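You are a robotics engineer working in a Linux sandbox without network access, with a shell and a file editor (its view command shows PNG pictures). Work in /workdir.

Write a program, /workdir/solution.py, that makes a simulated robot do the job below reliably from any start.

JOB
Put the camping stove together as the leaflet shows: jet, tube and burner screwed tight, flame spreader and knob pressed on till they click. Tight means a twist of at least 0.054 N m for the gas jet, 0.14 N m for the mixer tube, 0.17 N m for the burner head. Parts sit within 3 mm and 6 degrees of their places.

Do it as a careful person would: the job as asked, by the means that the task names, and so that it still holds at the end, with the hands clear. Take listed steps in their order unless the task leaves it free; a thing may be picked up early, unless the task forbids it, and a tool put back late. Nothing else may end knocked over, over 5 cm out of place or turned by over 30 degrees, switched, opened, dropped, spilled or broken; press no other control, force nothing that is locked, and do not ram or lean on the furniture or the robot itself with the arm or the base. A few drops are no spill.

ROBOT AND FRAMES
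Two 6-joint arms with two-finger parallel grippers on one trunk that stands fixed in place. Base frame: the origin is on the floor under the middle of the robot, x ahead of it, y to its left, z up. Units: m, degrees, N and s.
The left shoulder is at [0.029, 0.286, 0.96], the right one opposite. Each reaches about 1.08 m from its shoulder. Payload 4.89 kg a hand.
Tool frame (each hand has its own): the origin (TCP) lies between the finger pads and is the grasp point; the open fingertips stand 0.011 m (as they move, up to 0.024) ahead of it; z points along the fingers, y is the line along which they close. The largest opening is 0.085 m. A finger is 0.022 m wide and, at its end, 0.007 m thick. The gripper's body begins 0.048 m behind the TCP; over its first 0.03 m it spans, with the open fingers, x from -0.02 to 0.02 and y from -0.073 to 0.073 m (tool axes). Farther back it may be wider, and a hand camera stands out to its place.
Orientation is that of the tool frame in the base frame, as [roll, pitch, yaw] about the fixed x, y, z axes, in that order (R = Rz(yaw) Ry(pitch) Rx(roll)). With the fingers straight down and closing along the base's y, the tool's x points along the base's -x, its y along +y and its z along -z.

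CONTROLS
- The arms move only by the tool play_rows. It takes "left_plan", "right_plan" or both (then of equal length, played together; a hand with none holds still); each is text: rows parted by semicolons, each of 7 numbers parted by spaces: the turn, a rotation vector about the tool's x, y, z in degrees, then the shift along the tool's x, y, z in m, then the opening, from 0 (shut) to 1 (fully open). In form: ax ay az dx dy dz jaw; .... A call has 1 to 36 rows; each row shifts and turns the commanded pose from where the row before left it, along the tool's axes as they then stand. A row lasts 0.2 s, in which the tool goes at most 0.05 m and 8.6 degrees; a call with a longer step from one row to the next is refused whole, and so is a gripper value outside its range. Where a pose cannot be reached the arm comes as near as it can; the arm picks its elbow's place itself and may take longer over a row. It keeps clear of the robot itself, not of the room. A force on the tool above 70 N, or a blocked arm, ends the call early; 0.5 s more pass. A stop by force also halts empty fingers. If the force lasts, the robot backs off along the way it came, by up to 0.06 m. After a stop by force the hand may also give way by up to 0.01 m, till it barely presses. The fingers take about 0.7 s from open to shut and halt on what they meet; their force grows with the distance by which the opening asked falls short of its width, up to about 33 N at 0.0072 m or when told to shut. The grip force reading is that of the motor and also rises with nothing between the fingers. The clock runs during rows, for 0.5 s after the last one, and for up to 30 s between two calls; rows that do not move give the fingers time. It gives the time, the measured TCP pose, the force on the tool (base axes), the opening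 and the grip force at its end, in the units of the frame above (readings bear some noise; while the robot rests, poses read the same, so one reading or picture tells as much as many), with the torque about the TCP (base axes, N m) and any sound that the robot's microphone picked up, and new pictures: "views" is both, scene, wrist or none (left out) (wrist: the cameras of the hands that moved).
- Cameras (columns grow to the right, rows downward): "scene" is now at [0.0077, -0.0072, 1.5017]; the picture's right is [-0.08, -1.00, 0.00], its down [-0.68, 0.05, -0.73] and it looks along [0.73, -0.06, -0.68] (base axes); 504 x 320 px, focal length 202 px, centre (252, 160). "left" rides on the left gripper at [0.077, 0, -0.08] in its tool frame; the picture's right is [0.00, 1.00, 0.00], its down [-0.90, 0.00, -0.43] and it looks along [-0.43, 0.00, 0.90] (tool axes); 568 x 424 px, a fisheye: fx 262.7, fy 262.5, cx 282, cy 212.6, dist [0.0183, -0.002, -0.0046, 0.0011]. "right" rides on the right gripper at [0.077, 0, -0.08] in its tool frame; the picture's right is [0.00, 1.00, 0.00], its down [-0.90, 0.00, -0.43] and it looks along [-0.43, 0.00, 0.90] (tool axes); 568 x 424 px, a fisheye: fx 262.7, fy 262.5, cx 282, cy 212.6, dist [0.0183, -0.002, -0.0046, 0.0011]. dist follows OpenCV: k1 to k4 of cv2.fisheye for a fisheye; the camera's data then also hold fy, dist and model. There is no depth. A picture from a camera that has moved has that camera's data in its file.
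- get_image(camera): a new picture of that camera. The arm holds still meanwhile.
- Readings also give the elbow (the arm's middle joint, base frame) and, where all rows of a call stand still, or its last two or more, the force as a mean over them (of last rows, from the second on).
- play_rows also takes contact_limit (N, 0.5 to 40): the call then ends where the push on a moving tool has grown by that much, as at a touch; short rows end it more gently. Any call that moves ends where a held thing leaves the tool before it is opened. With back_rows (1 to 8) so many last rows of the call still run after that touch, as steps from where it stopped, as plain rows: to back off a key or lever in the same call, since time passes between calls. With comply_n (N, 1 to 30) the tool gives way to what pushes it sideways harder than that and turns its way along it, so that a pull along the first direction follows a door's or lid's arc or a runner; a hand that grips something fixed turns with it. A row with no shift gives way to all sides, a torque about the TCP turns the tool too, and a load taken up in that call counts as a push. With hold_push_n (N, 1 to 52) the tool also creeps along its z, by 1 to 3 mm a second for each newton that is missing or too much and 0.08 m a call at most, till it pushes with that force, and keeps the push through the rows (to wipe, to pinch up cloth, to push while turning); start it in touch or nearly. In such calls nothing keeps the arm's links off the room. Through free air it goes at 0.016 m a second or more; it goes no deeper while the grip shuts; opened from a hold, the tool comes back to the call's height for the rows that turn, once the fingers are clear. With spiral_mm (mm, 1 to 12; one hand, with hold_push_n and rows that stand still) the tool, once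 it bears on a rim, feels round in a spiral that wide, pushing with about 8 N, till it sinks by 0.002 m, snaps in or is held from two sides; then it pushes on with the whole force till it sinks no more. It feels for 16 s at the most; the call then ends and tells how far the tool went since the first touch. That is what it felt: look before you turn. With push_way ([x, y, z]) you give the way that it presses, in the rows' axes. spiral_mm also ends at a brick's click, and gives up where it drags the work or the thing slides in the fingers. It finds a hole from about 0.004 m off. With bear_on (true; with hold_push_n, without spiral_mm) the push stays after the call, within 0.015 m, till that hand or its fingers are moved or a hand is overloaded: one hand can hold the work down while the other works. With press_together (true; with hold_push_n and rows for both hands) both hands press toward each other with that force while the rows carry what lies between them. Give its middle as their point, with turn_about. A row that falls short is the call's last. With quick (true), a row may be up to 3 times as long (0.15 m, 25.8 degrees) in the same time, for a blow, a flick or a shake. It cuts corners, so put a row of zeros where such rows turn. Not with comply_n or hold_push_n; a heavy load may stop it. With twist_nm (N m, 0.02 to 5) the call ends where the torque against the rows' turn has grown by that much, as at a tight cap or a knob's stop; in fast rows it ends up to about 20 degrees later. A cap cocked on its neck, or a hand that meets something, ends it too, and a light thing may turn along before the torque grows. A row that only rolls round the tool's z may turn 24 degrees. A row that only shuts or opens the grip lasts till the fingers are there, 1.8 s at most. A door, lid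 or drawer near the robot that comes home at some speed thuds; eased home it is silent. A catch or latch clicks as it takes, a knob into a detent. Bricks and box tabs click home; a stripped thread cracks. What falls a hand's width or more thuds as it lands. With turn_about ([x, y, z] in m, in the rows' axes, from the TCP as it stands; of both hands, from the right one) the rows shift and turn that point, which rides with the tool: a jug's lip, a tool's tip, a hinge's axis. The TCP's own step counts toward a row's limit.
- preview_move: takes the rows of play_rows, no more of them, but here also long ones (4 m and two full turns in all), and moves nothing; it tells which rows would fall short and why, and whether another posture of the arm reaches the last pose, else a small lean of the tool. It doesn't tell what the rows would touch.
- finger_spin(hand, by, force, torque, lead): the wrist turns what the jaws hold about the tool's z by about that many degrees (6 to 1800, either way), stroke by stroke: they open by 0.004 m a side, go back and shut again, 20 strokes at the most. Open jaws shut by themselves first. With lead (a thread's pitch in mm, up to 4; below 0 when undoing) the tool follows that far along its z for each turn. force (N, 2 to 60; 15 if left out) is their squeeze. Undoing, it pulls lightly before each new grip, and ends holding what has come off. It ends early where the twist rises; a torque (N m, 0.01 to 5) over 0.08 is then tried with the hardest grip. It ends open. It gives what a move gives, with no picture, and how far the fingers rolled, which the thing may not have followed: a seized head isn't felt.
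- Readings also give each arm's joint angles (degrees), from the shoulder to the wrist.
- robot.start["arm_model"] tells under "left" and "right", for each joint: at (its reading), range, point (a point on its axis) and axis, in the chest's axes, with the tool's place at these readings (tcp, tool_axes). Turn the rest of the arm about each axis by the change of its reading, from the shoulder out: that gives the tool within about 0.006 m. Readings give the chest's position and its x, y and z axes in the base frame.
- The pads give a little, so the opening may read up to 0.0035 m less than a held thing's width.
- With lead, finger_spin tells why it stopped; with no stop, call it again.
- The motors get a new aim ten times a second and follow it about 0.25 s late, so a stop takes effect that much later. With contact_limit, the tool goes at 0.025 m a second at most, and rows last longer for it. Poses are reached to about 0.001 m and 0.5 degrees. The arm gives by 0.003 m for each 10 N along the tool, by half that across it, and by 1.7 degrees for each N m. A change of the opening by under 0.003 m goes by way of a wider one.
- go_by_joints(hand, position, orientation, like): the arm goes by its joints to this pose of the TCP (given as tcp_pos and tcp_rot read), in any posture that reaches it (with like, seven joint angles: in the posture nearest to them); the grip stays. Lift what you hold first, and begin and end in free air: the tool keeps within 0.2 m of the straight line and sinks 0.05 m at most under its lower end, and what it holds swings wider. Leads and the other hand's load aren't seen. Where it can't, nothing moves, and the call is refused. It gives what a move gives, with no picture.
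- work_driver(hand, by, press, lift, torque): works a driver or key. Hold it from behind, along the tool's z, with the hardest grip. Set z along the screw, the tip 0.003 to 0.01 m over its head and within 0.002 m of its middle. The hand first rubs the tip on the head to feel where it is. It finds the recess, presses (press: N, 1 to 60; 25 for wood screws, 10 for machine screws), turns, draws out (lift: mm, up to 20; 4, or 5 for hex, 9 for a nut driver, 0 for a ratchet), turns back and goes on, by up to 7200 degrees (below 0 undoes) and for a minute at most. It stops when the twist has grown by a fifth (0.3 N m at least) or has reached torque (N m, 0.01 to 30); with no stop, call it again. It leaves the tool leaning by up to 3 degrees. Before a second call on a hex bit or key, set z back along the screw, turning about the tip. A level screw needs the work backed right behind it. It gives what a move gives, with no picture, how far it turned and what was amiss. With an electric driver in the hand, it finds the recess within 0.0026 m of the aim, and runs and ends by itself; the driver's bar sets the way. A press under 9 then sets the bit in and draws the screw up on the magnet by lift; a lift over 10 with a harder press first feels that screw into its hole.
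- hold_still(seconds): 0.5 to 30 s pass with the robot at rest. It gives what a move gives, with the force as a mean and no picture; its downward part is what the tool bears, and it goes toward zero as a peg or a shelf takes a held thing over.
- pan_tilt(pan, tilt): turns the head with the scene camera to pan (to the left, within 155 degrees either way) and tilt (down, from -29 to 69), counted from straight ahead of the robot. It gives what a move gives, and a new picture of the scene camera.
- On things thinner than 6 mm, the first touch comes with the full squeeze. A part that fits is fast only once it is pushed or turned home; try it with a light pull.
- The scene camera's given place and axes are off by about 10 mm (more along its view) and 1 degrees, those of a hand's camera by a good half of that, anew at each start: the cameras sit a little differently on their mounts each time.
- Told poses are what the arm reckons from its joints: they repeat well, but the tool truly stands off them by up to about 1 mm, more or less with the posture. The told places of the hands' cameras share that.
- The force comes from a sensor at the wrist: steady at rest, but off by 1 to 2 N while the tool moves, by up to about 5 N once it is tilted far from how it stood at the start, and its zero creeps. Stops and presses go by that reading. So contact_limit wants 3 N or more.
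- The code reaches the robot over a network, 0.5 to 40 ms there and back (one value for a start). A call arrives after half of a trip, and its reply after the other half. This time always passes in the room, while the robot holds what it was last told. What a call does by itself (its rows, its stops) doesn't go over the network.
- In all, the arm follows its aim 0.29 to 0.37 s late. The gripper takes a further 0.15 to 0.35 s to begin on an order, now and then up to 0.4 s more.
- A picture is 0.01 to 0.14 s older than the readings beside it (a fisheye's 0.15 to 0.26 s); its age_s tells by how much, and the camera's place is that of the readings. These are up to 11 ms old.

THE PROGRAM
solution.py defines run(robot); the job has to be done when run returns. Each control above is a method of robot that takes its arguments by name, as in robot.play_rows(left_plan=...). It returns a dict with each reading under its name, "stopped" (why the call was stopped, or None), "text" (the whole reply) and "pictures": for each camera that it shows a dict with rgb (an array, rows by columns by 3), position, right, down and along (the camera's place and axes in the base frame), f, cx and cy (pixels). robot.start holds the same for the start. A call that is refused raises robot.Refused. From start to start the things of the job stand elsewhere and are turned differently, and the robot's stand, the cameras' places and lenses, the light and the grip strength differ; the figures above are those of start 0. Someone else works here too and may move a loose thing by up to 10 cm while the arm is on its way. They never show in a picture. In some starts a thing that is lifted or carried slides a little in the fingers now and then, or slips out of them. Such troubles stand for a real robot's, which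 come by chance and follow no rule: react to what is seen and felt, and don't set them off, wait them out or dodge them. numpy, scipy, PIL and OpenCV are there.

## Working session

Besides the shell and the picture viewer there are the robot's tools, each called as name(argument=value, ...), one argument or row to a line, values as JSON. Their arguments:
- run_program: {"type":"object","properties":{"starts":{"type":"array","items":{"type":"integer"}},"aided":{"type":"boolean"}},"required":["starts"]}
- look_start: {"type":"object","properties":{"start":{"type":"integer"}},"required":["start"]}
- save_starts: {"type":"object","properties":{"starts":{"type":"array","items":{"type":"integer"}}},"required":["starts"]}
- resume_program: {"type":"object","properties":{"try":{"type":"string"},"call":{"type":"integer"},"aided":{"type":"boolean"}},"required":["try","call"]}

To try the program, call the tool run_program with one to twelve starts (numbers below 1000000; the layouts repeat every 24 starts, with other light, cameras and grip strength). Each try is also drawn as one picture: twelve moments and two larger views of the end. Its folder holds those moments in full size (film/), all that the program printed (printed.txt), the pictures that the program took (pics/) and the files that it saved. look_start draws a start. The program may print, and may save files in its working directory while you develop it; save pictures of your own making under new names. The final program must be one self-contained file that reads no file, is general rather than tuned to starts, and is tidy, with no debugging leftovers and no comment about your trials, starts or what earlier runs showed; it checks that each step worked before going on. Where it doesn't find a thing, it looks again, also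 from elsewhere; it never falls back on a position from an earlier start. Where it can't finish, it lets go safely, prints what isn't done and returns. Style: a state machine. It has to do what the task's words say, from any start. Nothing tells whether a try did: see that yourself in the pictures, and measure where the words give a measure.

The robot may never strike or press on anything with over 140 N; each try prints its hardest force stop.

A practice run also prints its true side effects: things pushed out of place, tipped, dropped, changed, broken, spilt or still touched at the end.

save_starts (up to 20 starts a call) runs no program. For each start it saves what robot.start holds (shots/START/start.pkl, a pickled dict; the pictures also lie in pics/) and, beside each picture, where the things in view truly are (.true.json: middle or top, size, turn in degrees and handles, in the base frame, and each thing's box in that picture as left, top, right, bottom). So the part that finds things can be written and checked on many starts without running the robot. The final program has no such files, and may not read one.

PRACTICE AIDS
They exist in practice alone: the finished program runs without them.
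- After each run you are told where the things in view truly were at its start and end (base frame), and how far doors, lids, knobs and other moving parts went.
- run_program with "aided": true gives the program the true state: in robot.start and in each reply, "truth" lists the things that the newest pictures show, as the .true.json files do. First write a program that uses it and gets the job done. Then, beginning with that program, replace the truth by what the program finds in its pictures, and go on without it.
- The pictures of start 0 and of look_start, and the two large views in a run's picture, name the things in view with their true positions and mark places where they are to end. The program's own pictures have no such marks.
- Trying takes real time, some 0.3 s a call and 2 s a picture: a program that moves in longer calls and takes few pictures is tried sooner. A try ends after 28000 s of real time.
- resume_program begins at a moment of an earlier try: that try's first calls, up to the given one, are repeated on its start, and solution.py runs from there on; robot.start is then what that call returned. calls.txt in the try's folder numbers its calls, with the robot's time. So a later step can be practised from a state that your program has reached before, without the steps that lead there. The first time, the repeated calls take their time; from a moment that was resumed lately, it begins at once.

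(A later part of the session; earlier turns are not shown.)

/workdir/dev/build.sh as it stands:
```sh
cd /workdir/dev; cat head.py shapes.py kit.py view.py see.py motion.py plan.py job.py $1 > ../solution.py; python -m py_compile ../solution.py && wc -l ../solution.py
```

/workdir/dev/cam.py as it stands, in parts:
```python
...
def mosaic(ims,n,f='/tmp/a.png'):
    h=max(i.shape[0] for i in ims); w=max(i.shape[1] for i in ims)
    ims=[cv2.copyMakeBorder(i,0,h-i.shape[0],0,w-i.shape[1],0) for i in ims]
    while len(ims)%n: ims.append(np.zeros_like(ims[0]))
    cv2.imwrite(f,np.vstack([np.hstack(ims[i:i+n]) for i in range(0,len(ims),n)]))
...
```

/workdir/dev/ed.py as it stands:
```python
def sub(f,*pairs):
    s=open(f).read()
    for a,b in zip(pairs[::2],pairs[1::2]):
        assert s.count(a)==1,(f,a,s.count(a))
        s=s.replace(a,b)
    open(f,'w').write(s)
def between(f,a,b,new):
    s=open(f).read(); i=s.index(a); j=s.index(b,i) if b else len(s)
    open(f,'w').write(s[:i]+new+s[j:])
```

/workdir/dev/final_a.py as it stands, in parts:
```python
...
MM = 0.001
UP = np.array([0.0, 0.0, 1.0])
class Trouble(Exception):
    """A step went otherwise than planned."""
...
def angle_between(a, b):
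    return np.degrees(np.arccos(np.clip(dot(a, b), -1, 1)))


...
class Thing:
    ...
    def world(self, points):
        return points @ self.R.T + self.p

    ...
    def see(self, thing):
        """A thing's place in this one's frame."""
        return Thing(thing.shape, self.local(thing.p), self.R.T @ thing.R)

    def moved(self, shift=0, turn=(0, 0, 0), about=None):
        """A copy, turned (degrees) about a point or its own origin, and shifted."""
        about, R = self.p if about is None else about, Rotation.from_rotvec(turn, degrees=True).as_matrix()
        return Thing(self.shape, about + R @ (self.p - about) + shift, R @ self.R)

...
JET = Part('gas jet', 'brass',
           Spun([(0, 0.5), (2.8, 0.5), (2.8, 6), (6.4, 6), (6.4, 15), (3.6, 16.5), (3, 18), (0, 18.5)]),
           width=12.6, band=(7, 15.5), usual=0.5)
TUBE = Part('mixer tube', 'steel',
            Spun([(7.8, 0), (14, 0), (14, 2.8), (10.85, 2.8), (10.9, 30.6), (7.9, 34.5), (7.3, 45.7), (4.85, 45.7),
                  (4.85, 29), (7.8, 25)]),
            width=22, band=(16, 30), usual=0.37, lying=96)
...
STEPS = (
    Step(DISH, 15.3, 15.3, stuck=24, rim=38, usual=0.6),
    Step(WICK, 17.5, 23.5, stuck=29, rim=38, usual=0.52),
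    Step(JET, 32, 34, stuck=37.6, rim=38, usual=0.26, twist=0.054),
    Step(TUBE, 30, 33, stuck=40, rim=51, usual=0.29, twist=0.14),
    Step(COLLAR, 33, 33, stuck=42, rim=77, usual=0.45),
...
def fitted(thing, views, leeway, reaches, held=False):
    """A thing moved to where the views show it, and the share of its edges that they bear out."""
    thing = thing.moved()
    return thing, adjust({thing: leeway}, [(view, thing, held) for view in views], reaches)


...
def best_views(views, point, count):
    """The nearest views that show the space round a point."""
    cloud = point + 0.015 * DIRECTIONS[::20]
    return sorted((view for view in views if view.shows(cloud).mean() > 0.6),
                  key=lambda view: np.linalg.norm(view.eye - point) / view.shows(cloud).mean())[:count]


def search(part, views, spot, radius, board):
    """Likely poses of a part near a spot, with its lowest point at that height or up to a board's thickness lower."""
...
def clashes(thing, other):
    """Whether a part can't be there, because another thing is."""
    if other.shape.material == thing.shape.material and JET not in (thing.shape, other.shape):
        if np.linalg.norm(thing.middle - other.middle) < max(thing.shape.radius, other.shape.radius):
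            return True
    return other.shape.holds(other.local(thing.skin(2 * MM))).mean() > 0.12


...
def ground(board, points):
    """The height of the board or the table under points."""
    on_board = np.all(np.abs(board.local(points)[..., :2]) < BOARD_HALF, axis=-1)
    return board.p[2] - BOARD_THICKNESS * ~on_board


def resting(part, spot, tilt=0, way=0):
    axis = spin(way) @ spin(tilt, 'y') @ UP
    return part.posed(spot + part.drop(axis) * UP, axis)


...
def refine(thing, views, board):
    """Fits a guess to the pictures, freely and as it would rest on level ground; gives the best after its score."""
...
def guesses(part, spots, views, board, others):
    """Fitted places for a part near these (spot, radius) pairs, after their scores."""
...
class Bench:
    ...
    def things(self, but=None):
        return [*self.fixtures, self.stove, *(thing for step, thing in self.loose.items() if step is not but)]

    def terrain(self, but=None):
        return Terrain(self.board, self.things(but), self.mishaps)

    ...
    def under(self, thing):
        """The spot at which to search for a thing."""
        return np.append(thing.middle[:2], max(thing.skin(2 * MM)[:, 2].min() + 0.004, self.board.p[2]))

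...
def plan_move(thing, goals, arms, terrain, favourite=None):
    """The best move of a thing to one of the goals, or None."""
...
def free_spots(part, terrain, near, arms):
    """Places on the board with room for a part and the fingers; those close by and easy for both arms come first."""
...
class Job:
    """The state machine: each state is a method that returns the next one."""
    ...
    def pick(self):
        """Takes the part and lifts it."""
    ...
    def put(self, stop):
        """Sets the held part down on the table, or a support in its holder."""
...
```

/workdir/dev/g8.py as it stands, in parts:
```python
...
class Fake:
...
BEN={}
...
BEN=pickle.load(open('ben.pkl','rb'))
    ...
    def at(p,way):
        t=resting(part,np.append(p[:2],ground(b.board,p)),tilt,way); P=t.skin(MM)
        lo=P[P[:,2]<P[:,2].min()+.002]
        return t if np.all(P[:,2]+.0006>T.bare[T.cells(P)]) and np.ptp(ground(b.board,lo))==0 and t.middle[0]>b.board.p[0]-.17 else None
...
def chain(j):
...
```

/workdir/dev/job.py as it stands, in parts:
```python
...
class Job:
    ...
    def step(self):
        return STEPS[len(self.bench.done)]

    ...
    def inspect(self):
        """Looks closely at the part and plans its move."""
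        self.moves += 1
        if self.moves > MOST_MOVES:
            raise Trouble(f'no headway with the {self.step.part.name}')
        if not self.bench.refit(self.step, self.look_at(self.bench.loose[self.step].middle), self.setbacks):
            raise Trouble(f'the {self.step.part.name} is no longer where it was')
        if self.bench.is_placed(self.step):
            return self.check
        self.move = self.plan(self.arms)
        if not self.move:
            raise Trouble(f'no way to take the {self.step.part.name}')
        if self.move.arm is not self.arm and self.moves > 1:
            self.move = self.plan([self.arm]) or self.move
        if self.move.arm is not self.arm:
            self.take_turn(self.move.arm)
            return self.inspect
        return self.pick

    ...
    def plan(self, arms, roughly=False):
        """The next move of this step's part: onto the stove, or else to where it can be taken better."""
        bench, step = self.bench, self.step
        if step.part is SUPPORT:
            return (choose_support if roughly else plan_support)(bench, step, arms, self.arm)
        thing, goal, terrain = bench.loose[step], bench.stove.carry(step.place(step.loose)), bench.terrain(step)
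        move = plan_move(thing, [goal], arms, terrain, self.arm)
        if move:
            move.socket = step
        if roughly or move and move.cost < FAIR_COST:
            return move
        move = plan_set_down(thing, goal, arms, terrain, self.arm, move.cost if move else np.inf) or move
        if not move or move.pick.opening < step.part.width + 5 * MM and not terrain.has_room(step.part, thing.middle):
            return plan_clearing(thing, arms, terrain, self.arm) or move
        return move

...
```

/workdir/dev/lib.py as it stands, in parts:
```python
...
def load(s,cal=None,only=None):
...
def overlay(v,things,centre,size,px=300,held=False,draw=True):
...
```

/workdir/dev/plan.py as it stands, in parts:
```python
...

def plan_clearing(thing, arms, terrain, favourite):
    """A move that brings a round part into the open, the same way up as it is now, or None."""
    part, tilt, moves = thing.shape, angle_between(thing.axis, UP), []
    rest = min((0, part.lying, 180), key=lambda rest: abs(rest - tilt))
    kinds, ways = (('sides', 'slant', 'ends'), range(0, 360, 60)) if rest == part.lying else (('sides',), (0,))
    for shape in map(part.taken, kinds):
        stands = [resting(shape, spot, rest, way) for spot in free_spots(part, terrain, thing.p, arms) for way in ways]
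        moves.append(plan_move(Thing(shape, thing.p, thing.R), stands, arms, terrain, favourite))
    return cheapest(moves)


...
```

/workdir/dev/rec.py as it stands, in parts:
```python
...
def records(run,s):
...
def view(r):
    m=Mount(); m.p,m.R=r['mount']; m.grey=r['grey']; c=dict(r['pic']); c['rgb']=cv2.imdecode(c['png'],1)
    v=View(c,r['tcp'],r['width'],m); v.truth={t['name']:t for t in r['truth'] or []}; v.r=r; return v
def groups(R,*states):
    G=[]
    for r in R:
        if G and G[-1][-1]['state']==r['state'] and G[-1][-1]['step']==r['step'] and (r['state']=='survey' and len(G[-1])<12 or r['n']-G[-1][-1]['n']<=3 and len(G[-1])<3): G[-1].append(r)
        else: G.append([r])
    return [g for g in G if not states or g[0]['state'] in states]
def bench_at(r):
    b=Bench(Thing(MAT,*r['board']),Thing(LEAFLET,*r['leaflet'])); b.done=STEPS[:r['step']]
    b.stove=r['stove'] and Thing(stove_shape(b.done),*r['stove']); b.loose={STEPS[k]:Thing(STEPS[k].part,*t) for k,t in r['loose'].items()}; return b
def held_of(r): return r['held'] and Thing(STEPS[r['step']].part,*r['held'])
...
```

View /tmp/a.png

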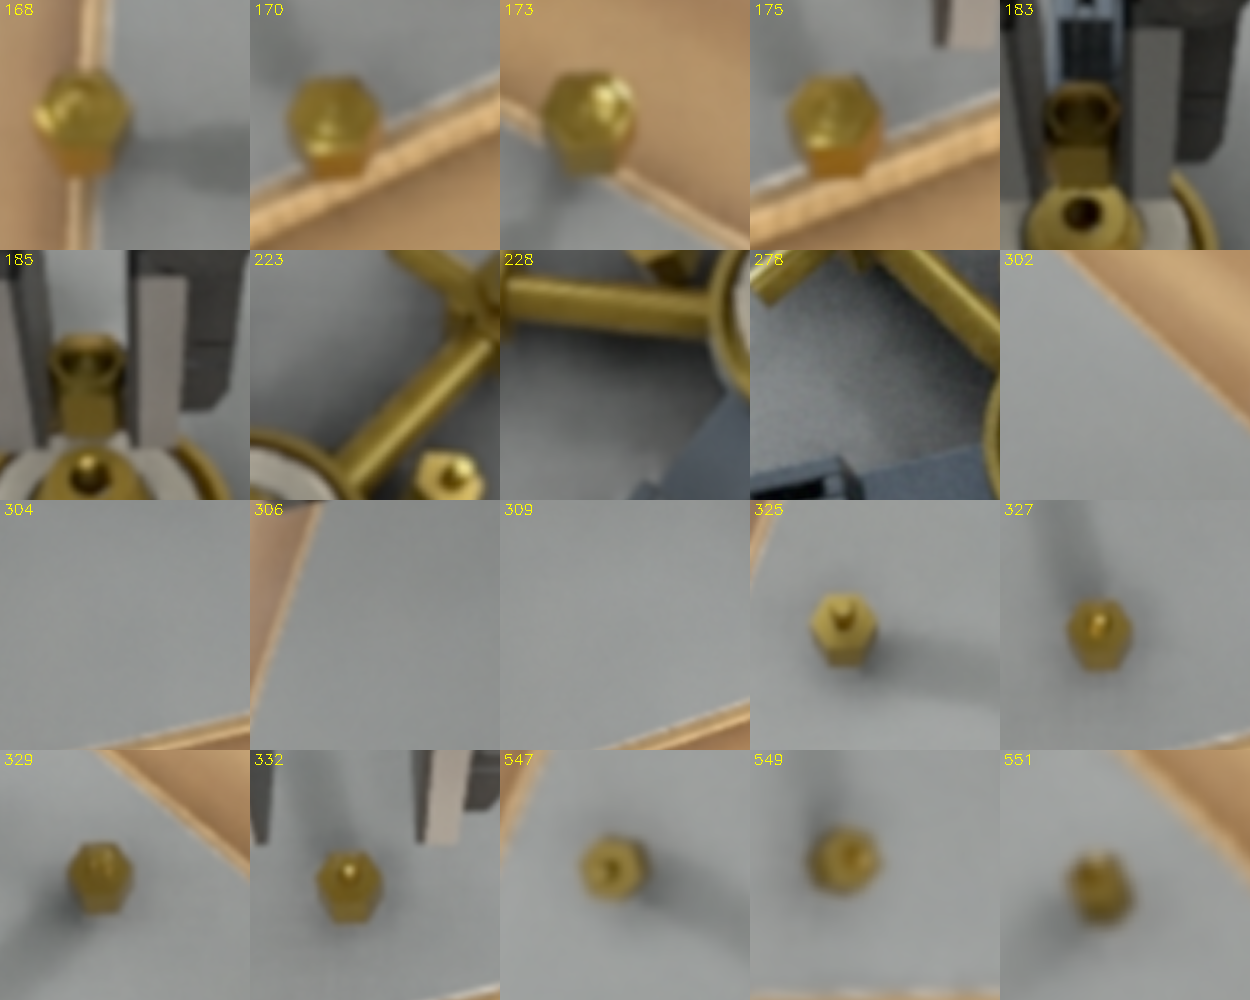

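```bash
cd /workdir/dev; export OMP_NUM_THREADS=1 OPENBLAS_NUM_THREADS=1
cat > g19.py <<'E'
from g8 import *
key=sorted(BEN)[0]; print(sorted(BEN))
b=bench_at(BEN[24,29][2]); step=STEPS[2]
for st in STEPS[-3:]: b.loose[st]=b.holders[STEPS[-3:].index(st)]
t=resting(JET,np.array([.775,.1,b.board.p[2]]),180); b.loose[step]=t; T=b.terrain(step)
j=Job(Fake(5)); j.bench=b
for arm in j.arms: arm.aim=arm.home
spot=free_spots(JET,T,t.p,j.arms)[0]
for tilt in (90,100,110,120):
  for rise in (0,2,4,6):
    t0=time.time(); m=plan_move(t,[resting(JET,spot+rise*MM*UP,tilt,w) for w in range(0,360,60)],j.arms,T)
    print(tilt,rise,m and ('%.1f'%m.cost,angle_between(m.pick.at.axis,-UP).round(),angle_between(m.put.at.axis,-UP).round(),m.pick.at.see(t).world(JET.band.mean()*UP)*1000,m.pick.opening,m.put.opening),'%.0fs'%(time.time()-t0),flush=True)
E
timeout 500 python g19.py
```

```text
[(21, 3), (21, 7), (21, 26), (21, 28), (21, 32), (21, 46), (24, 29), (24, 30), (24, 33), (24, 34), (24, 36), (24, 37), (25, 38), (25, 39), (25, 41), (25, 42), (25, 44), (25, 45), (26, 47), (26, 50), (26, 52), (26, 56), (26, 61), (26, 70)]
90 0 None 3s
90 2 ('13.2', np.float64(30.0), np.float64(60.0), array([-3.  , -0.  , 24.99]), np.float64(0.0166), np.float64(0.0246)) 3s
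90 4 ('9.8', np.float64(30.0), np.float64(60.0), array([ 0.  , -0.  , 24.99]), np.float64(0.0246), np.float64(0.0186)) 3s
90 6 ('7.1', np.float64(60.0), np.float64(30.0), array([-6.  ,  0.  , 22.49]), np.float64(0.0246), np.float64(0.0246)) 2s
100 0 ('8.2', np.float64(20.0), np.float64(60.0), array([-6.  ,  0.  , 24.99]), np.float64(0.0246), np.float64(0.0246)) 4s
100 2 ('7.6', np.float64(60.0), np.float64(20.0), array([-6.  , -0.  , 23.49]), np.float64(0.0246), np.float64(0.0246)) 4s
100 4 ('6.3', np.float64(60.0), np.float64(20.0), array([-6.  , -0.  , 21.49]), np.float64(0.0246), np.float64(0.0246)) 2s
100 6 ('5.4', np.float64(50.0), np.float64(30.0), array([ 6.  ,  0.  , 21.49]), np.float64(0.0246), np.float64(0.0246)) 1s
110 0 ('6.7', np.float64(60.0), np.float64(11.0), array([-6.  ,  0.  , 22.49]), np.float64(0.0246), np.float64(0.0246)) 5s
110 2 ('5.8', np.float64(30.0), np.float64(40.0), array([ 0.  , -0.  , 24.99]), np.float64(0.0246), np.float64(0.0246)) 3s
110 4 ('5.1', np.float64(50.0), np.float64(20.0), array([ 6.  ,  0.  , 21.49]), np.float64(0.0246), np.float64(0.0246)) 1s
110 6 ('4.8', np.float64(40.0), np.float64(30.0), array([ 6.  , -0.  , 21.49]), np.float64(0.0246), np.float64(0.0246)) 1s
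120 0 ('4.9', np.float64(50.0), np.float64(10.0), array([ 6.  ,  0.  , 21.49]), np.float64(0.0246), np.float64(0.0246)) 3s
120 2 ('4.9', np.float64(50.0), np.float64(10.0), array([ 6.  ,  0.  , 21.49]), np.float64(0.0246), np.float64(0.0246)) 2s
120 4 ('4.3', np.float64(20.0), np.float64(40.0), array([-0.  ,  0.  , 22.49]), np.float64(0.0246), np.float64(0.0246)) 1s
120 6 ('4.2', np.float64(20.0), np.float64(40.0), array([-3.  ,  0.  , 21.49]), np.float64(0.0246), np.float64(0.0246)) 1s
```

```bash
cd /workdir/dev; export OMP_NUM_THREADS=1 OPENBLAS_NUM_THREADS=1
cat > _p.py <<'E'
from ed import *
sub('plan.py',"def plan_clearing(",'''def plan_toppling(thing, arms, terrain, favourite):
    """A move that sets a jet that is upside down so far aslant that it sinks onto its side; or None."""
    spots = free_spots(JET, terrain, thing.p, arms)
    stands = [resting(JET, spot + 2 * MM * UP, JET.lying + 20, way) for spot in spots for way in range(0, 360, 60)]
    return plan_move(thing, stands, arms, terrain, favourite)


def plan_clearing(''')
sub('job.py',"""        if not move or move.pick.opening <""","""        if not move and step.part is JET and angle_between(thing.axis, -UP) < 45:
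            move = plan_toppling(thing, arms, terrain, self.arm)
        if not move or move.pick.opening <""",
"""            raise Trouble(f'no headway with the {self.step.part.name}')
""","""            print(f'inspect: no headway with the {self.step.part.name}')
            return self.finish
""")
E
python _p.py
cat > g19.py <<'E'
from g8 import *
for p in ((.775,.1),(.845,.02),(.7,.0),(.98,.15)):
    b=bench_at(BEN[24,29][2]); step=STEPS[2]
    for st in STEPS[-3:]: b.loose[st]=b.holders[STEPS[-3:].index(st)]
    t=resting(JET,np.array([*p,ground(b.board,np.array([*p,0]))]),180); b.loose[step]=t
    j=Job(Fake(5)); j.bench=b
    for arm in j.arms: arm.aim=arm.home
    t0=time.time(); print(p,chain(j),'%.0fs'%(time.time()-t0),flush=True)
E
timeout 500 python g19.py; cd ..; sh dev/build.sh debug.py
```

```text
(0.775, 0.1) [(5.5, 'si', 110), (6.7, 'si', 90), 6.4] 58s
(0.845, 0.02) [None] 29s
(0.7, 0.0) [(5.5, 'si', 110), (6.7, 'si', 90), 6.4] 49s
(0.98, 0.15) [(5.5, 'si', 110), (6.7, 'si', 90), 6.4] 34s
2197 ../solution.py
```

run_program(
  starts=[1445],
  aided=true,
)

```text
start 1445: the program ran to its end; ended at 1940 s after 972 calls; force stops 0; side effects: none; picture: runs/033_start1445/film.png
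truly, at the start (base frame, m): pot support middle [0.932, -0.111, 0.805], turned 180.0 degrees; pot support middle [0.932, -0.163, 0.805], turned 180.0 degrees; pot support middle [0.932, -0.215, 0.805], turned 180.0 degrees; priming dish middle [0.733, 0.032, 0.752], turned 170.0 degrees; wick ring middle [0.94, 0.256, 0.753], turned 9.0 degrees; air collar middle [0.991, 0.058, 0.758], turned -117.0 degrees; wind guard middle [0.735, 0.2, 0.756], turned -110.0 degrees; gas jet middle [0.747, -0.076, 0.76], turned 97.0 degrees; mixer tube middle [0.831, 0.19, 0.774], turned 143.0 degrees; burner head middle [0.779, -0.133, 0.766], turned -95.0 degrees; flame spreader middle [0.722, -0.242, 0.754], turned 97.0 degrees; valve knob middle [0.988, -0.272, 0.749], turned 151.0 degrees
truly, at the end (base frame, m): pot support middle [0.858, 0.041, 0.816], turned 119.0 degrees; pot support middle [0.925, 0.001, 0.816], turned -1.0 degrees; pot support middle [0.856, -0.04, 0.816], turned -120.0 degrees; priming dish middle [0.88, 0.0, 0.771], turned -176.0 degrees; wick ring middle [0.879, 0.0, 0.774], turned -95.0 degrees; air collar middle [0.879, -0.001, 0.791], turned -137.0 degrees; wind guard middle [0.879, -0.001, 0.822], turned 32.0 degrees; mixer tube middle [0.879, 0.0, 0.804], turned 126.0 degrees; burner head middle [0.879, 0.0, 0.83], turned -115.0 degrees; flame spreader middle [0.879, 0.0, 0.847], turned -123.0 degrees; valve knob middle [0.801, 0.001, 0.783], turned 94.0 degrees; door middle [0.25, -0.672, 0.999], turned to 0.0 degrees (shut 0.0, open 100.0)
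truly, parts that move: door turns from 0 (shut) to 100 (open) degrees: 0 at the start, 0 to 0 on the way, 0 at the end
inspect: the mixer tube is no longer where it was
inspect: the mixer tube is no longer where it was
inspect: the mixer tube is no longer where it was
inspect: the flame spreader is no longer where it was
The stove is put together.
```

```bash
cd /workdir/dev; L=../runs/033_start1445/log.txt; tail -1 $L; awk '/^@choose.*gas jet/&&!a{a=1} /^@screw/{a=0} a' $L | cut -c1-200 | head -60; grep -E "^@|refit|found|TROUBLE|plan " $L | awk '/^@choose.*mixer/&&!a{a=1} /^@insert/{a=0} a' | cut -c1-260
```

```text
END 972 calls 2217 s real 250 cpu 598 MB
@choose #98 gas jet left
  plan rough left c0.5 tilt 4/4 roll -4/1 open 25/25 held [ 0.78  0.   31.71] to 0
@inspect #98 gas jet left
  #99 L 217.9 n9  p=0.7464,-0.076,0.8301 r=179.8,-0.1,-86.8 F=0.6,-0.1,0.0 Tz=-0.01 w=0.0848  
  #100 L 219.4 n4  p=0.7464,-0.076,0.8301 r=179.8,-0.1,-86.8 F=1.1,-0.1,0.0 Tz=0.0 w=0.0848  
  #102 L 222.0 n9  p=0.7463,-0.076,0.8301 r=179.9,-0.1,153.2 F=1.0,0.7,-0.2 Tz=-0.02 w=0.0848  
  #104 L 224.6 n9  p=0.7464,-0.0759,0.83 r=-179.8,0.1,33.3 F=0.2,0.0,-0.4 Tz=-0.01 w=0.0848  
  refit True [747.15 -75.84 760.4 ] tilt 0 score 0.91 sh 0.26 ([0.747, -0.076, 0.76], 0)
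  plan left c0.5 tilt 4/4 roll -4/1 open 25/25 held [ 0.78  0.   31.71] to 0
@pick #105 gas jet left
  #106 L 231.2 n21  p=0.7459,-0.0756,0.8178 r=-179.9,3.7,156.9 F=0.2,0.3,-0.7 Tz=-0.02 w=0.0248  
  still True 1.04 shown 1.00
  #108 L 232.6 n3  p=0.7448,-0.0751,0.8113 r=-179.9,3.7,156.9 F=0.4,-0.4,-0.1 Tz=0.0 w=0.0248  
  #109 L 233.9 n3  p=0.7458,-0.0753,0.8114 r=-179.9,3.7,156.9 F=0.3,0.0,0.0 Tz=-0.03 w=0.0248  
  #110 L 235.2 n3  p=0.7457,-0.0752,0.8102 r=-179.9,3.7,156.9 F=0.4,-0.5,0.3 Tz=0.0 w=0.0248  
  #111 L 237.3 n7 cont=7 p=0.7456,-0.0754,0.7825 r=-179.9,3.7,156.9 F=0.8,0.4,-0.1 Tz=0.01 w=0.0248  
  #112 L 238.6 n1  p=0.7453,-0.0753,0.7824 r=-179.8,3.7,156.9 F=0.3,0.2,0.0 Tz=-0.02 w=0.012  
  #113 L 240.3 n5  p=0.7454,-0.0752,0.8175 r=-179.9,3.7,156.9 F=0.1,-0.9,-0.6 Tz=-0.03 w=0.012  
@insert #113 gas jet left
  #114 L 247.2 n30  p=0.8784,0.0006,0.832 r=-177.8,-2.8,-60.2 F=0.3,0.1,-0.5 Tz=-0.01 w=0.012  
  #116 L 252.7 n23  p=0.8787,0.0003,0.8329 r=180.0,3.7,160.0 F=0.0,0.2,-0.6 Tz=-0.02 w=0.012  
  SLID [ 1.66 -0.68 -0.3 ] [-0.13 11.8   0.02] now [880.5   -0.93 810.89] 12 [[0.88, 0.0, 0.811], 1]
  stove [880.32   0.34 751.98] yaw 0.0 share 0.30 ([0.874, 0.0, 0.77], -90.0)
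  #118 L 255.3 n4  p=0.8766,0.0076,0.8321 r=-179.9,14.9,160.0 F=0.3,0.2,-0.1 Tz=-0.05 w=0.012  
  #119 L 256.6 n3  p=0.8766,0.0075,0.832 r=-179.9,14.9,160.0 F=0.4,-0.1,0.4 Tz=-0.04 w=0.012  
  #120 L 257.9 n3  p=0.8759,0.0077,0.8327 r=-179.9,14.9,160.0 F=-0.2,-0.3,0.3 Tz=-0.03 w=0.012  
  #121 L 259.2 n3  p=0.8759,0.0077,0.8327 r=-179.9,14.9,160.0 F=0.2,-0.2,0.3 Tz=-0.03 w=0.012  
  #122 L 260.9 n5 cont=5 p=0.8761,0.0075,0.8198 r=-179.9,14.9,160.0 F=0.5,0.3,1.6 Tz=-0.04 w=0.012 stopped in row 5 (left hand): TOUCH 
  LOWER gas jet offset [1.71 4.7  0.  ] miss [1.51 4.48 3.33] push [0.3 0.5 1.3] aimed 0.0
  #123 L 262.0 n2  p=0.8761,0.0084,0.8317 r=-179.9,14.9,160.0 F=0.6,-0.2,0.0 Tz=-0.05 w=0.012  
  #124 L 263.5 n4  p=0.8721,-0.0012,0.8318 r=-179.5,15.8,160.1 F=0.7,0.5,0.5 Tz=-0.06 w=0.012  
  #125 L 264.8 n3  p=0.8721,-0.0009,0.8328 r=-179.5,15.8,160.1 F=0.3,0.4,0.2 Tz=-0.05 w=0.012  
  #126 L 266.1 n3  p=0.8731,-0.0015,0.832 r=-179.5,15.8,160.1 F=-0.1,0.3,0.0 Tz=-0.04 w=0.012  
  #127 L 267.4 n3  p=0.8731,-0.0015,0.832 r=-179.5,15.8,160.1 F=0.1,0.0,0.4 Tz=-0.03 w=0.012  
  #128 L 269.1 n5 cont=5 p=0.8722,-0.0014,0.8194 r=-179.5,15.8,160.1 F=-0.1,0.0,2.5 Tz=-0.05 w=0.012 stopped in row 5 (left hand): TOUCH 
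  LOWER gas jet offset [-1.71 -4.7   0.01] miss [-2.01 -4.78  3.03] push [-0.2  0.   2.1] aimed 0.0
  #129 L 270.2 n2  p=0.8722,-0.0013,0.8322 r=-179.5,15.8,160.1 F=0.0,0.2,0.4 Tz=-0.04 w=0.012  
  #130 L 271.8 n4  p=0.8742,0.003,0.8238 r=-180.0,15.7,160.0 F=-0.3,0.5,0.1 Tz=-0.03 w=0.012  
  #131 L 273.1 n3 cont=5 p=0.8743,0.0028,0.8183 r=-180.0,15.5,160.0 F=0.1,0.2,1.7 Tz=-0.05 w=0.012 stopped in row 3 (left hand): TOUCH 
  #132 L 274.3 n2 cont=8 p=0.8738,0.0028,0.8165 r=-180.0,15.5,160.0 F=-0.1,0.4,1.9 Tz=-0.02 w=0.012 stopped in row 2 (left hand): TOUCH 
  LOWER gas jet offset [0. 0. 0.] miss [-0.47 -0.28  0.09] push [ 0.2 -0.1  1.8] aimed 1.5
  #133 L 275.2 n1  p=0.8741,0.0029,0.8169 r=180.0,15.3,160.0 F=-2.4,1.0,0.2 Tz=-0.06 w=0.012  
  #134 L 276.7 n1  p=0.8741,0.0029,0.817 r=180.0,15.3,160.0 F=0.2,0.3,0.4 Tz=-0.03 w=0.0252  
  #135 L 278.2 n4  p=0.8743,0.0028,0.8525 r=180.0,15.3,160.0 F=0.6,0.0,0.0 Tz=-0.05 w=0.0252  
@check #135 gas jet left
  #136 L 282.9 n19  p=0.8738,0.0038,0.8641 r=174.4,-2.2,41.4 F=0.6,0.0,-0.3 Tz=-0.05 w=0.0853  
  #137 L 284.4 n4  p=0.8738,0.0038,0.8642 r=174.4,-2.2,41.4 F=0.4,-0.2,-0.1 Tz=-0.03 w=0.0853  
  #139 L 287.0 n9  p=0.874,0.0036,0.8646 r=-179.2,5.9,161.3 F=0.0,0.4,0.4 Tz=-0.01 w=0.0853  
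  #141 L 289.6 n9  p=0.8737,0.0036,0.8642 r=-175.4,-3.6,-78.8 F=0.3,-0.8,-0.5 Tz=0.01 w=0.0853  
  stove [879.86   0.92 751.76] yaw 0.1 share 0.34 ([0.874, 0.001, 0.77], -90.0)
  seated True [[0.88, 0.001, 0.795], 0, [0.785, 0.804]]
@choose #227 mixer tube left
  plan rough left c0.5 tilt 4/4 roll -4/2 open 34/34 held [ 1.6  -0.   40.41] to 0
@inspect #227 mixer tube left
  refit False [831.   190.17 774.21] tilt 0 score 0.84 sh 0.31 ([0.831, 0.19, 0.774], 0)
TROUBLE inspect the mixer tube is no longer where it was 
@recover #234 mixer tube left
@survey #238 mixer tube left
  found [874.91   0.29 751.44] uard[735 199 755]t20 llar[990  57 758]t0 knob[ 988 -271  749]t6 head[ 778 -132  766]t0 ader[ 721 -241  754]t90 tube[830 190 774]t0
@choose #268 mixer tube right
  plan rough left c0.8 tilt 4/4 roll -4/2 open 34/34 held [ 1.6   0.   40.41] to 0
@inspect #269 mixer tube left
  refit False [830.93 190.32 774.33] tilt 0 score 0.82 sh 0.28 ([0.831, 0.19, 0.774], 0)
TROUBLE inspect the mixer tube is no longer where it was 
@recover #276 mixer tube left
@survey #280 mixer tube left
  found [874.91   0.29 751.44] llar[991  58 758]t0 knob[ 988 -271  749]t0 uard[736 200 754]t17 head[ 779 -132  765]t0 ader[ 722 -241  754]t90 tube[831 190 774]t0
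@choose #309 mixer tube right
  plan rough left c0.8 tilt 4/4 roll -4/2 open 34/34 held [ 1.6   0.   40.41] to 0
@inspect #310 mixer tube left
  refit False [831.27 190.16 774.5 ] tilt 0 score 0.81 sh 0.30 ([0.831, 0.19, 0.774], 0)
TROUBLE inspect the mixer tube is no longer where it was 
@recover #317 mixer tube left
@survey #321 mixer tube left
  found [874.91   0.29 751.44] llar[991  57 758]t0 knob[ 987 -271  749]t0 uard[735 199 755]t22 head[ 779 -132  765]t0 ader[ 722 -241  754]t90 tube[831 189 773]t0
@choose #350 mixer tube right
  plan rough left c0.8 tilt 4/4 roll -4/2 open 34/34 held [ 1.6   0.   40.41] to 0
@inspect #351 mixer tube left
  refit True [831.25 190.73 773.94] tilt 0 score 0.82 sh 0.32 ([0.831, 0.19, 0.774], 0)
  plan left c0.5 tilt 4/4 roll -4/2 open 34/34 held [ 1.6   0.   40.41] to 0
@pick #358 mixer tube left
```

```bash
cd /workdir/dev; export OMP_NUM_THREADS=1 OPENBLAS_NUM_THREADS=1
for d in ../runs/02[1456]_start* ../runs/03[013]_start*; do awk -v d=$(basename $d) '/^@/{p=$3" "$4} /SLID/&&p!~/pot/{print d,p,$0}' $d/log.txt; done | cut -c1-170
cat > g20.py <<'E'
from rec import *
R=records(33,1445); G=[g for g in groups(R,'inspect') if g[0]['step']==3]
for g in G:
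    b=bench_at(g[0]); V=[view(r) for r in g]; step=STEPS[3]; t=b.loose[step]
    seen=best_views(V,b.under(t),6); f=search(TUBE,seen,b.under(t),.012,b.board)
    print(len(seen),[(round(float(v),2),np.int32(x.middle*1000).tolist(),round(angle_between(x.axis,UP)),[o.shape.name if hasattr(o.shape,'name') else 'fix' for o in b.things(step) if clashes(x,o)]) for v,x in f])
    near=guesses(TUBE,[(b.under(t),.012)],V,b.board,b.things(step)); print('  ',[(round(v/TUBE.usual,2),np.int32(x.middle*1000).tolist(),round(angle_between(x.axis,UP))) for v,x in near],'prior',refine(t,V,b.board)[0]/TUBE.usual)
mosaic([overlay(v,[],t.middle,.09,300) for v in V],3)
E
python g20.py
```

```text
021_start28 gas jet   SLID [-1.66  0.47  0.41] [  0.06 -11.3   -0.01]
021_start3 gas jet   SLID [ 1.26 -0.06  5.76] [-0.    0.05  0.  ]
021_start46 gas jet   SLID [-1.51 -0.54  0.27] [-0.1  -9.62 -0.01]
021_start46 flame spreader   SLID [ 3.39  0.03 -1.43] [ 0.02 -1.05  0.  ]
024_start34 priming dish   SLID [-0.04 -0.07  3.78] [ 0.13  0.25 -0.  ] now [780.07 -99.78 801.28] 0 [[0.78, -0.1, 0.802], 0]
025_start41 wind guard   SLID [ 2.64  0.06 -0.25] [-0.   1.5  0. ] now [877.79 -49.08 850.65] 1 [[0.876, -0.049, 0.853], 3]
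025_start42 wick ring   SLID [-0.58  0.04  3.47] [ 0.08 -1.75 -0.  ] now [880.15  -0.96 803.64] 2 [[0.879, 0.0, 0.805], 1]
025_start44 mixer tube   SLID [1.77 0.09 1.2 ] [-0.23  0.98  0.03] now [778.76  -0.03 835.97] 1 [[0.779, 0.0, 0.834], 1]
026_start47 wind guard   SLID [ 3.79 -0.14  2.44] [ 0.08  2.57 -0.03] now [877.77 -99.71 849.13] 3 [[0.877, -0.099, 0.85], 2]
026_start50 valve knob   SLID [-2.19 -0.07  0.06] [ 0.03 -9.13 -0.01] now [800.57 -99.75 807.93] 9 [[0.8, -0.1, 0.808], 1]
031_start94 gas jet   SLID [-2.63  0.27  0.91] [ 0.03 -0.08  0.  ] now [831.35 -50.5  809.44] 0 [[0.83, -0.05, 0.811], 0]
033_start1445 gas jet   SLID [ 1.66 -0.68 -0.3 ] [-0.13 11.8   0.02] now [880.5   -0.93 810.89] 12 [[0.88, 0.0, 0.811], 1]
3 [(0.3, [828, 190, 774], 0, []), (0.24, [831, 190, 767], 180, []), (0.2, [840, 192, 782], 63, []), (0.19, [836, 180, 774], 144, []), (0.19, [840, 187, 769], 144, []), (0.18, [838, 190, 769], 99, [])]
   [(np.float64(0.43), [828, 190, 773], 0), (np.float64(0.28), [831, 190, 768], 180)] prior 0.8942614797685686
3 [(0.29, [828, 190, 774], 0, []), (0.23, [833, 188, 770], 171, []), (0.2, [840, 192, 782], 63, []), (0.19, [823, 188, 767], 144, []), (0.18, [826, 200, 772], 153, []), (0.18, [838, 178, 774], 135, [])]
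   [(np.float64(0.42), [828, 190, 773], 0), (np.float64(0.29), [833, 187, 770], 171)] prior 0.8782370873886687
3 [(0.29, [829, 190, 775], 0, []), (0.23, [833, 190, 767], 171, []), (0.19, [841, 192, 782], 63, []), (0.18, [836, 180, 775], 144, []), (0.18, [824, 187, 770], 144, []), (0.18, [826, 183, 767], 99, [])]
   [(np.float64(0.4), [828, 190, 773], 0), (np.float64(0.24), [833, 190, 767], 173)] prior 0.8675610505959263
3 [(0.3, [831, 192, 776], 0, []), (0.23, [833, 190, 766], 171, []), (0.19, [840, 195, 776], 72, []), (0.19, [836, 180, 774], 144, []), (0.19, [826, 182, 776], 153, []), (0.18, [828, 182, 769], 99, [])]
   [(np.float64(0.82), [831, 190, 773], 0), (np.float64(0.26), [833, 189, 766], 171)] prior 0.8746023679014596
```

View /tmp/a.png

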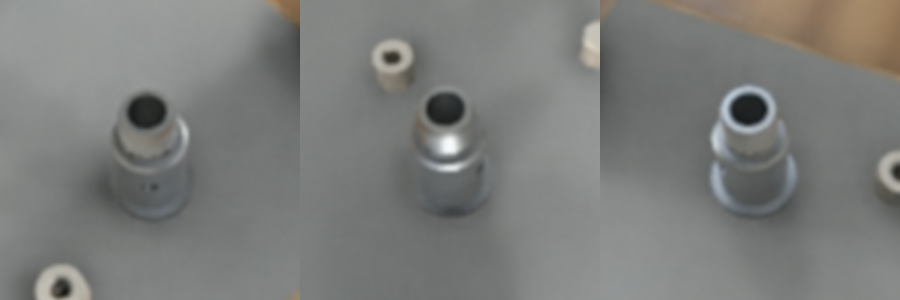

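```bash
cd /workdir/dev; export OMP_NUM_THREADS=1 OPENBLAS_NUM_THREADS=1
cat > g21.py <<'E'
from rec import *
import os
# cache in-hand and inspect groups
H=[];I=[]
for d in sorted(glob.glob('/workdir/runs/02[1456789]_start*')+glob.glob('/workdir/runs/03[013]_start*')):
    run,s=map(int,os.path.basename(d).split('_start'))
    if not os.path.exists(d+'/views.pkl'): continue
    R=records(run,s)
    for a,b in zip(R,R[1:]):
        if a['state']==b['state']=='insert' and a['step']==b['step']<9 and a['held'] and b['held'] and a['hand']==b['hand'] and b['n']-a['n']<=4: H.append([a,b])
    if run in(24,25,26,31,33): I+=[g for g in groups(R,'inspect') if g[0]['step']<9 and len(g)==3]
print(len(H),len(I))
for n,X in(('H',H),('I',I)):
    with open(f'/tmp/{n}.pkl','wb') as f:
        for g in X: pickle.dump(g,f)
E
python g21.py; ls -la /tmp/H.pkl /tmp/I.pkl
cat > g22.py <<'E'
from rec import *
def each(n):
    with open(f'/tmp/{n}.pkl','rb') as f:
        while True:
            try: yield pickle.load(f)
            except EOFError: return
if __name__=='__main__':
  out=[]
  for k,g in enumerate(each('H')):
    if k%2!=int(sys.argv[1]): continue
    V=[view(r) for r in g]; held=held_of(g[0]); part=held.shape; tr=V[-1].truth.get(part.name)
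    down=-UP@V[-1].hand.R
    st=[held.moved(way*3*MM) for way in (0,down,2*down,3*down,*np.outer((1,-1),(1,0,0)))]
    A=[fitted(s,V,[MM,.3*MM,MM,.005,.01,.005],(3,2,2),held=True) for s in st]
    B=[fitted(s,V,[MM,.3*MM,MM,.005,.08,.005],(3,2,2),held=True) for s in st+[held.moved(turn=(0,t,0),about=held.middle) for t in(-20,-10,10,20)]]
    Z=fitted(held,V,[.3*MM,.3*MM,.3*MM,.005,.01,.005],(2,2),held=True)
    out.append(dict(run=g[0]['run'],n=g[0]['n'],step=g[0]['step'],hand=(V[-1].hand.p,V[-1].hand.R),held=(held.p,held.R),tr=tr,A=[(t.p,t.R,s) for t,s in A],B=[(t.p,t.R,s) for t,s in B],Z=(Z[0].p,Z[0].R,Z[1])))
  pickle.dump(out,open(f'/tmp/h{sys.argv[1]}.pkl','wb'))
E
(python g22.py 0 & python g22.py 1; wait)
```

```text
440 261
-rw-r--r-- 1 agent agent 303008952 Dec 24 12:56 /tmp/H.pkl
-rw-r--r-- 1 agent agent 265007205 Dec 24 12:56 /tmp/I.pkl
```

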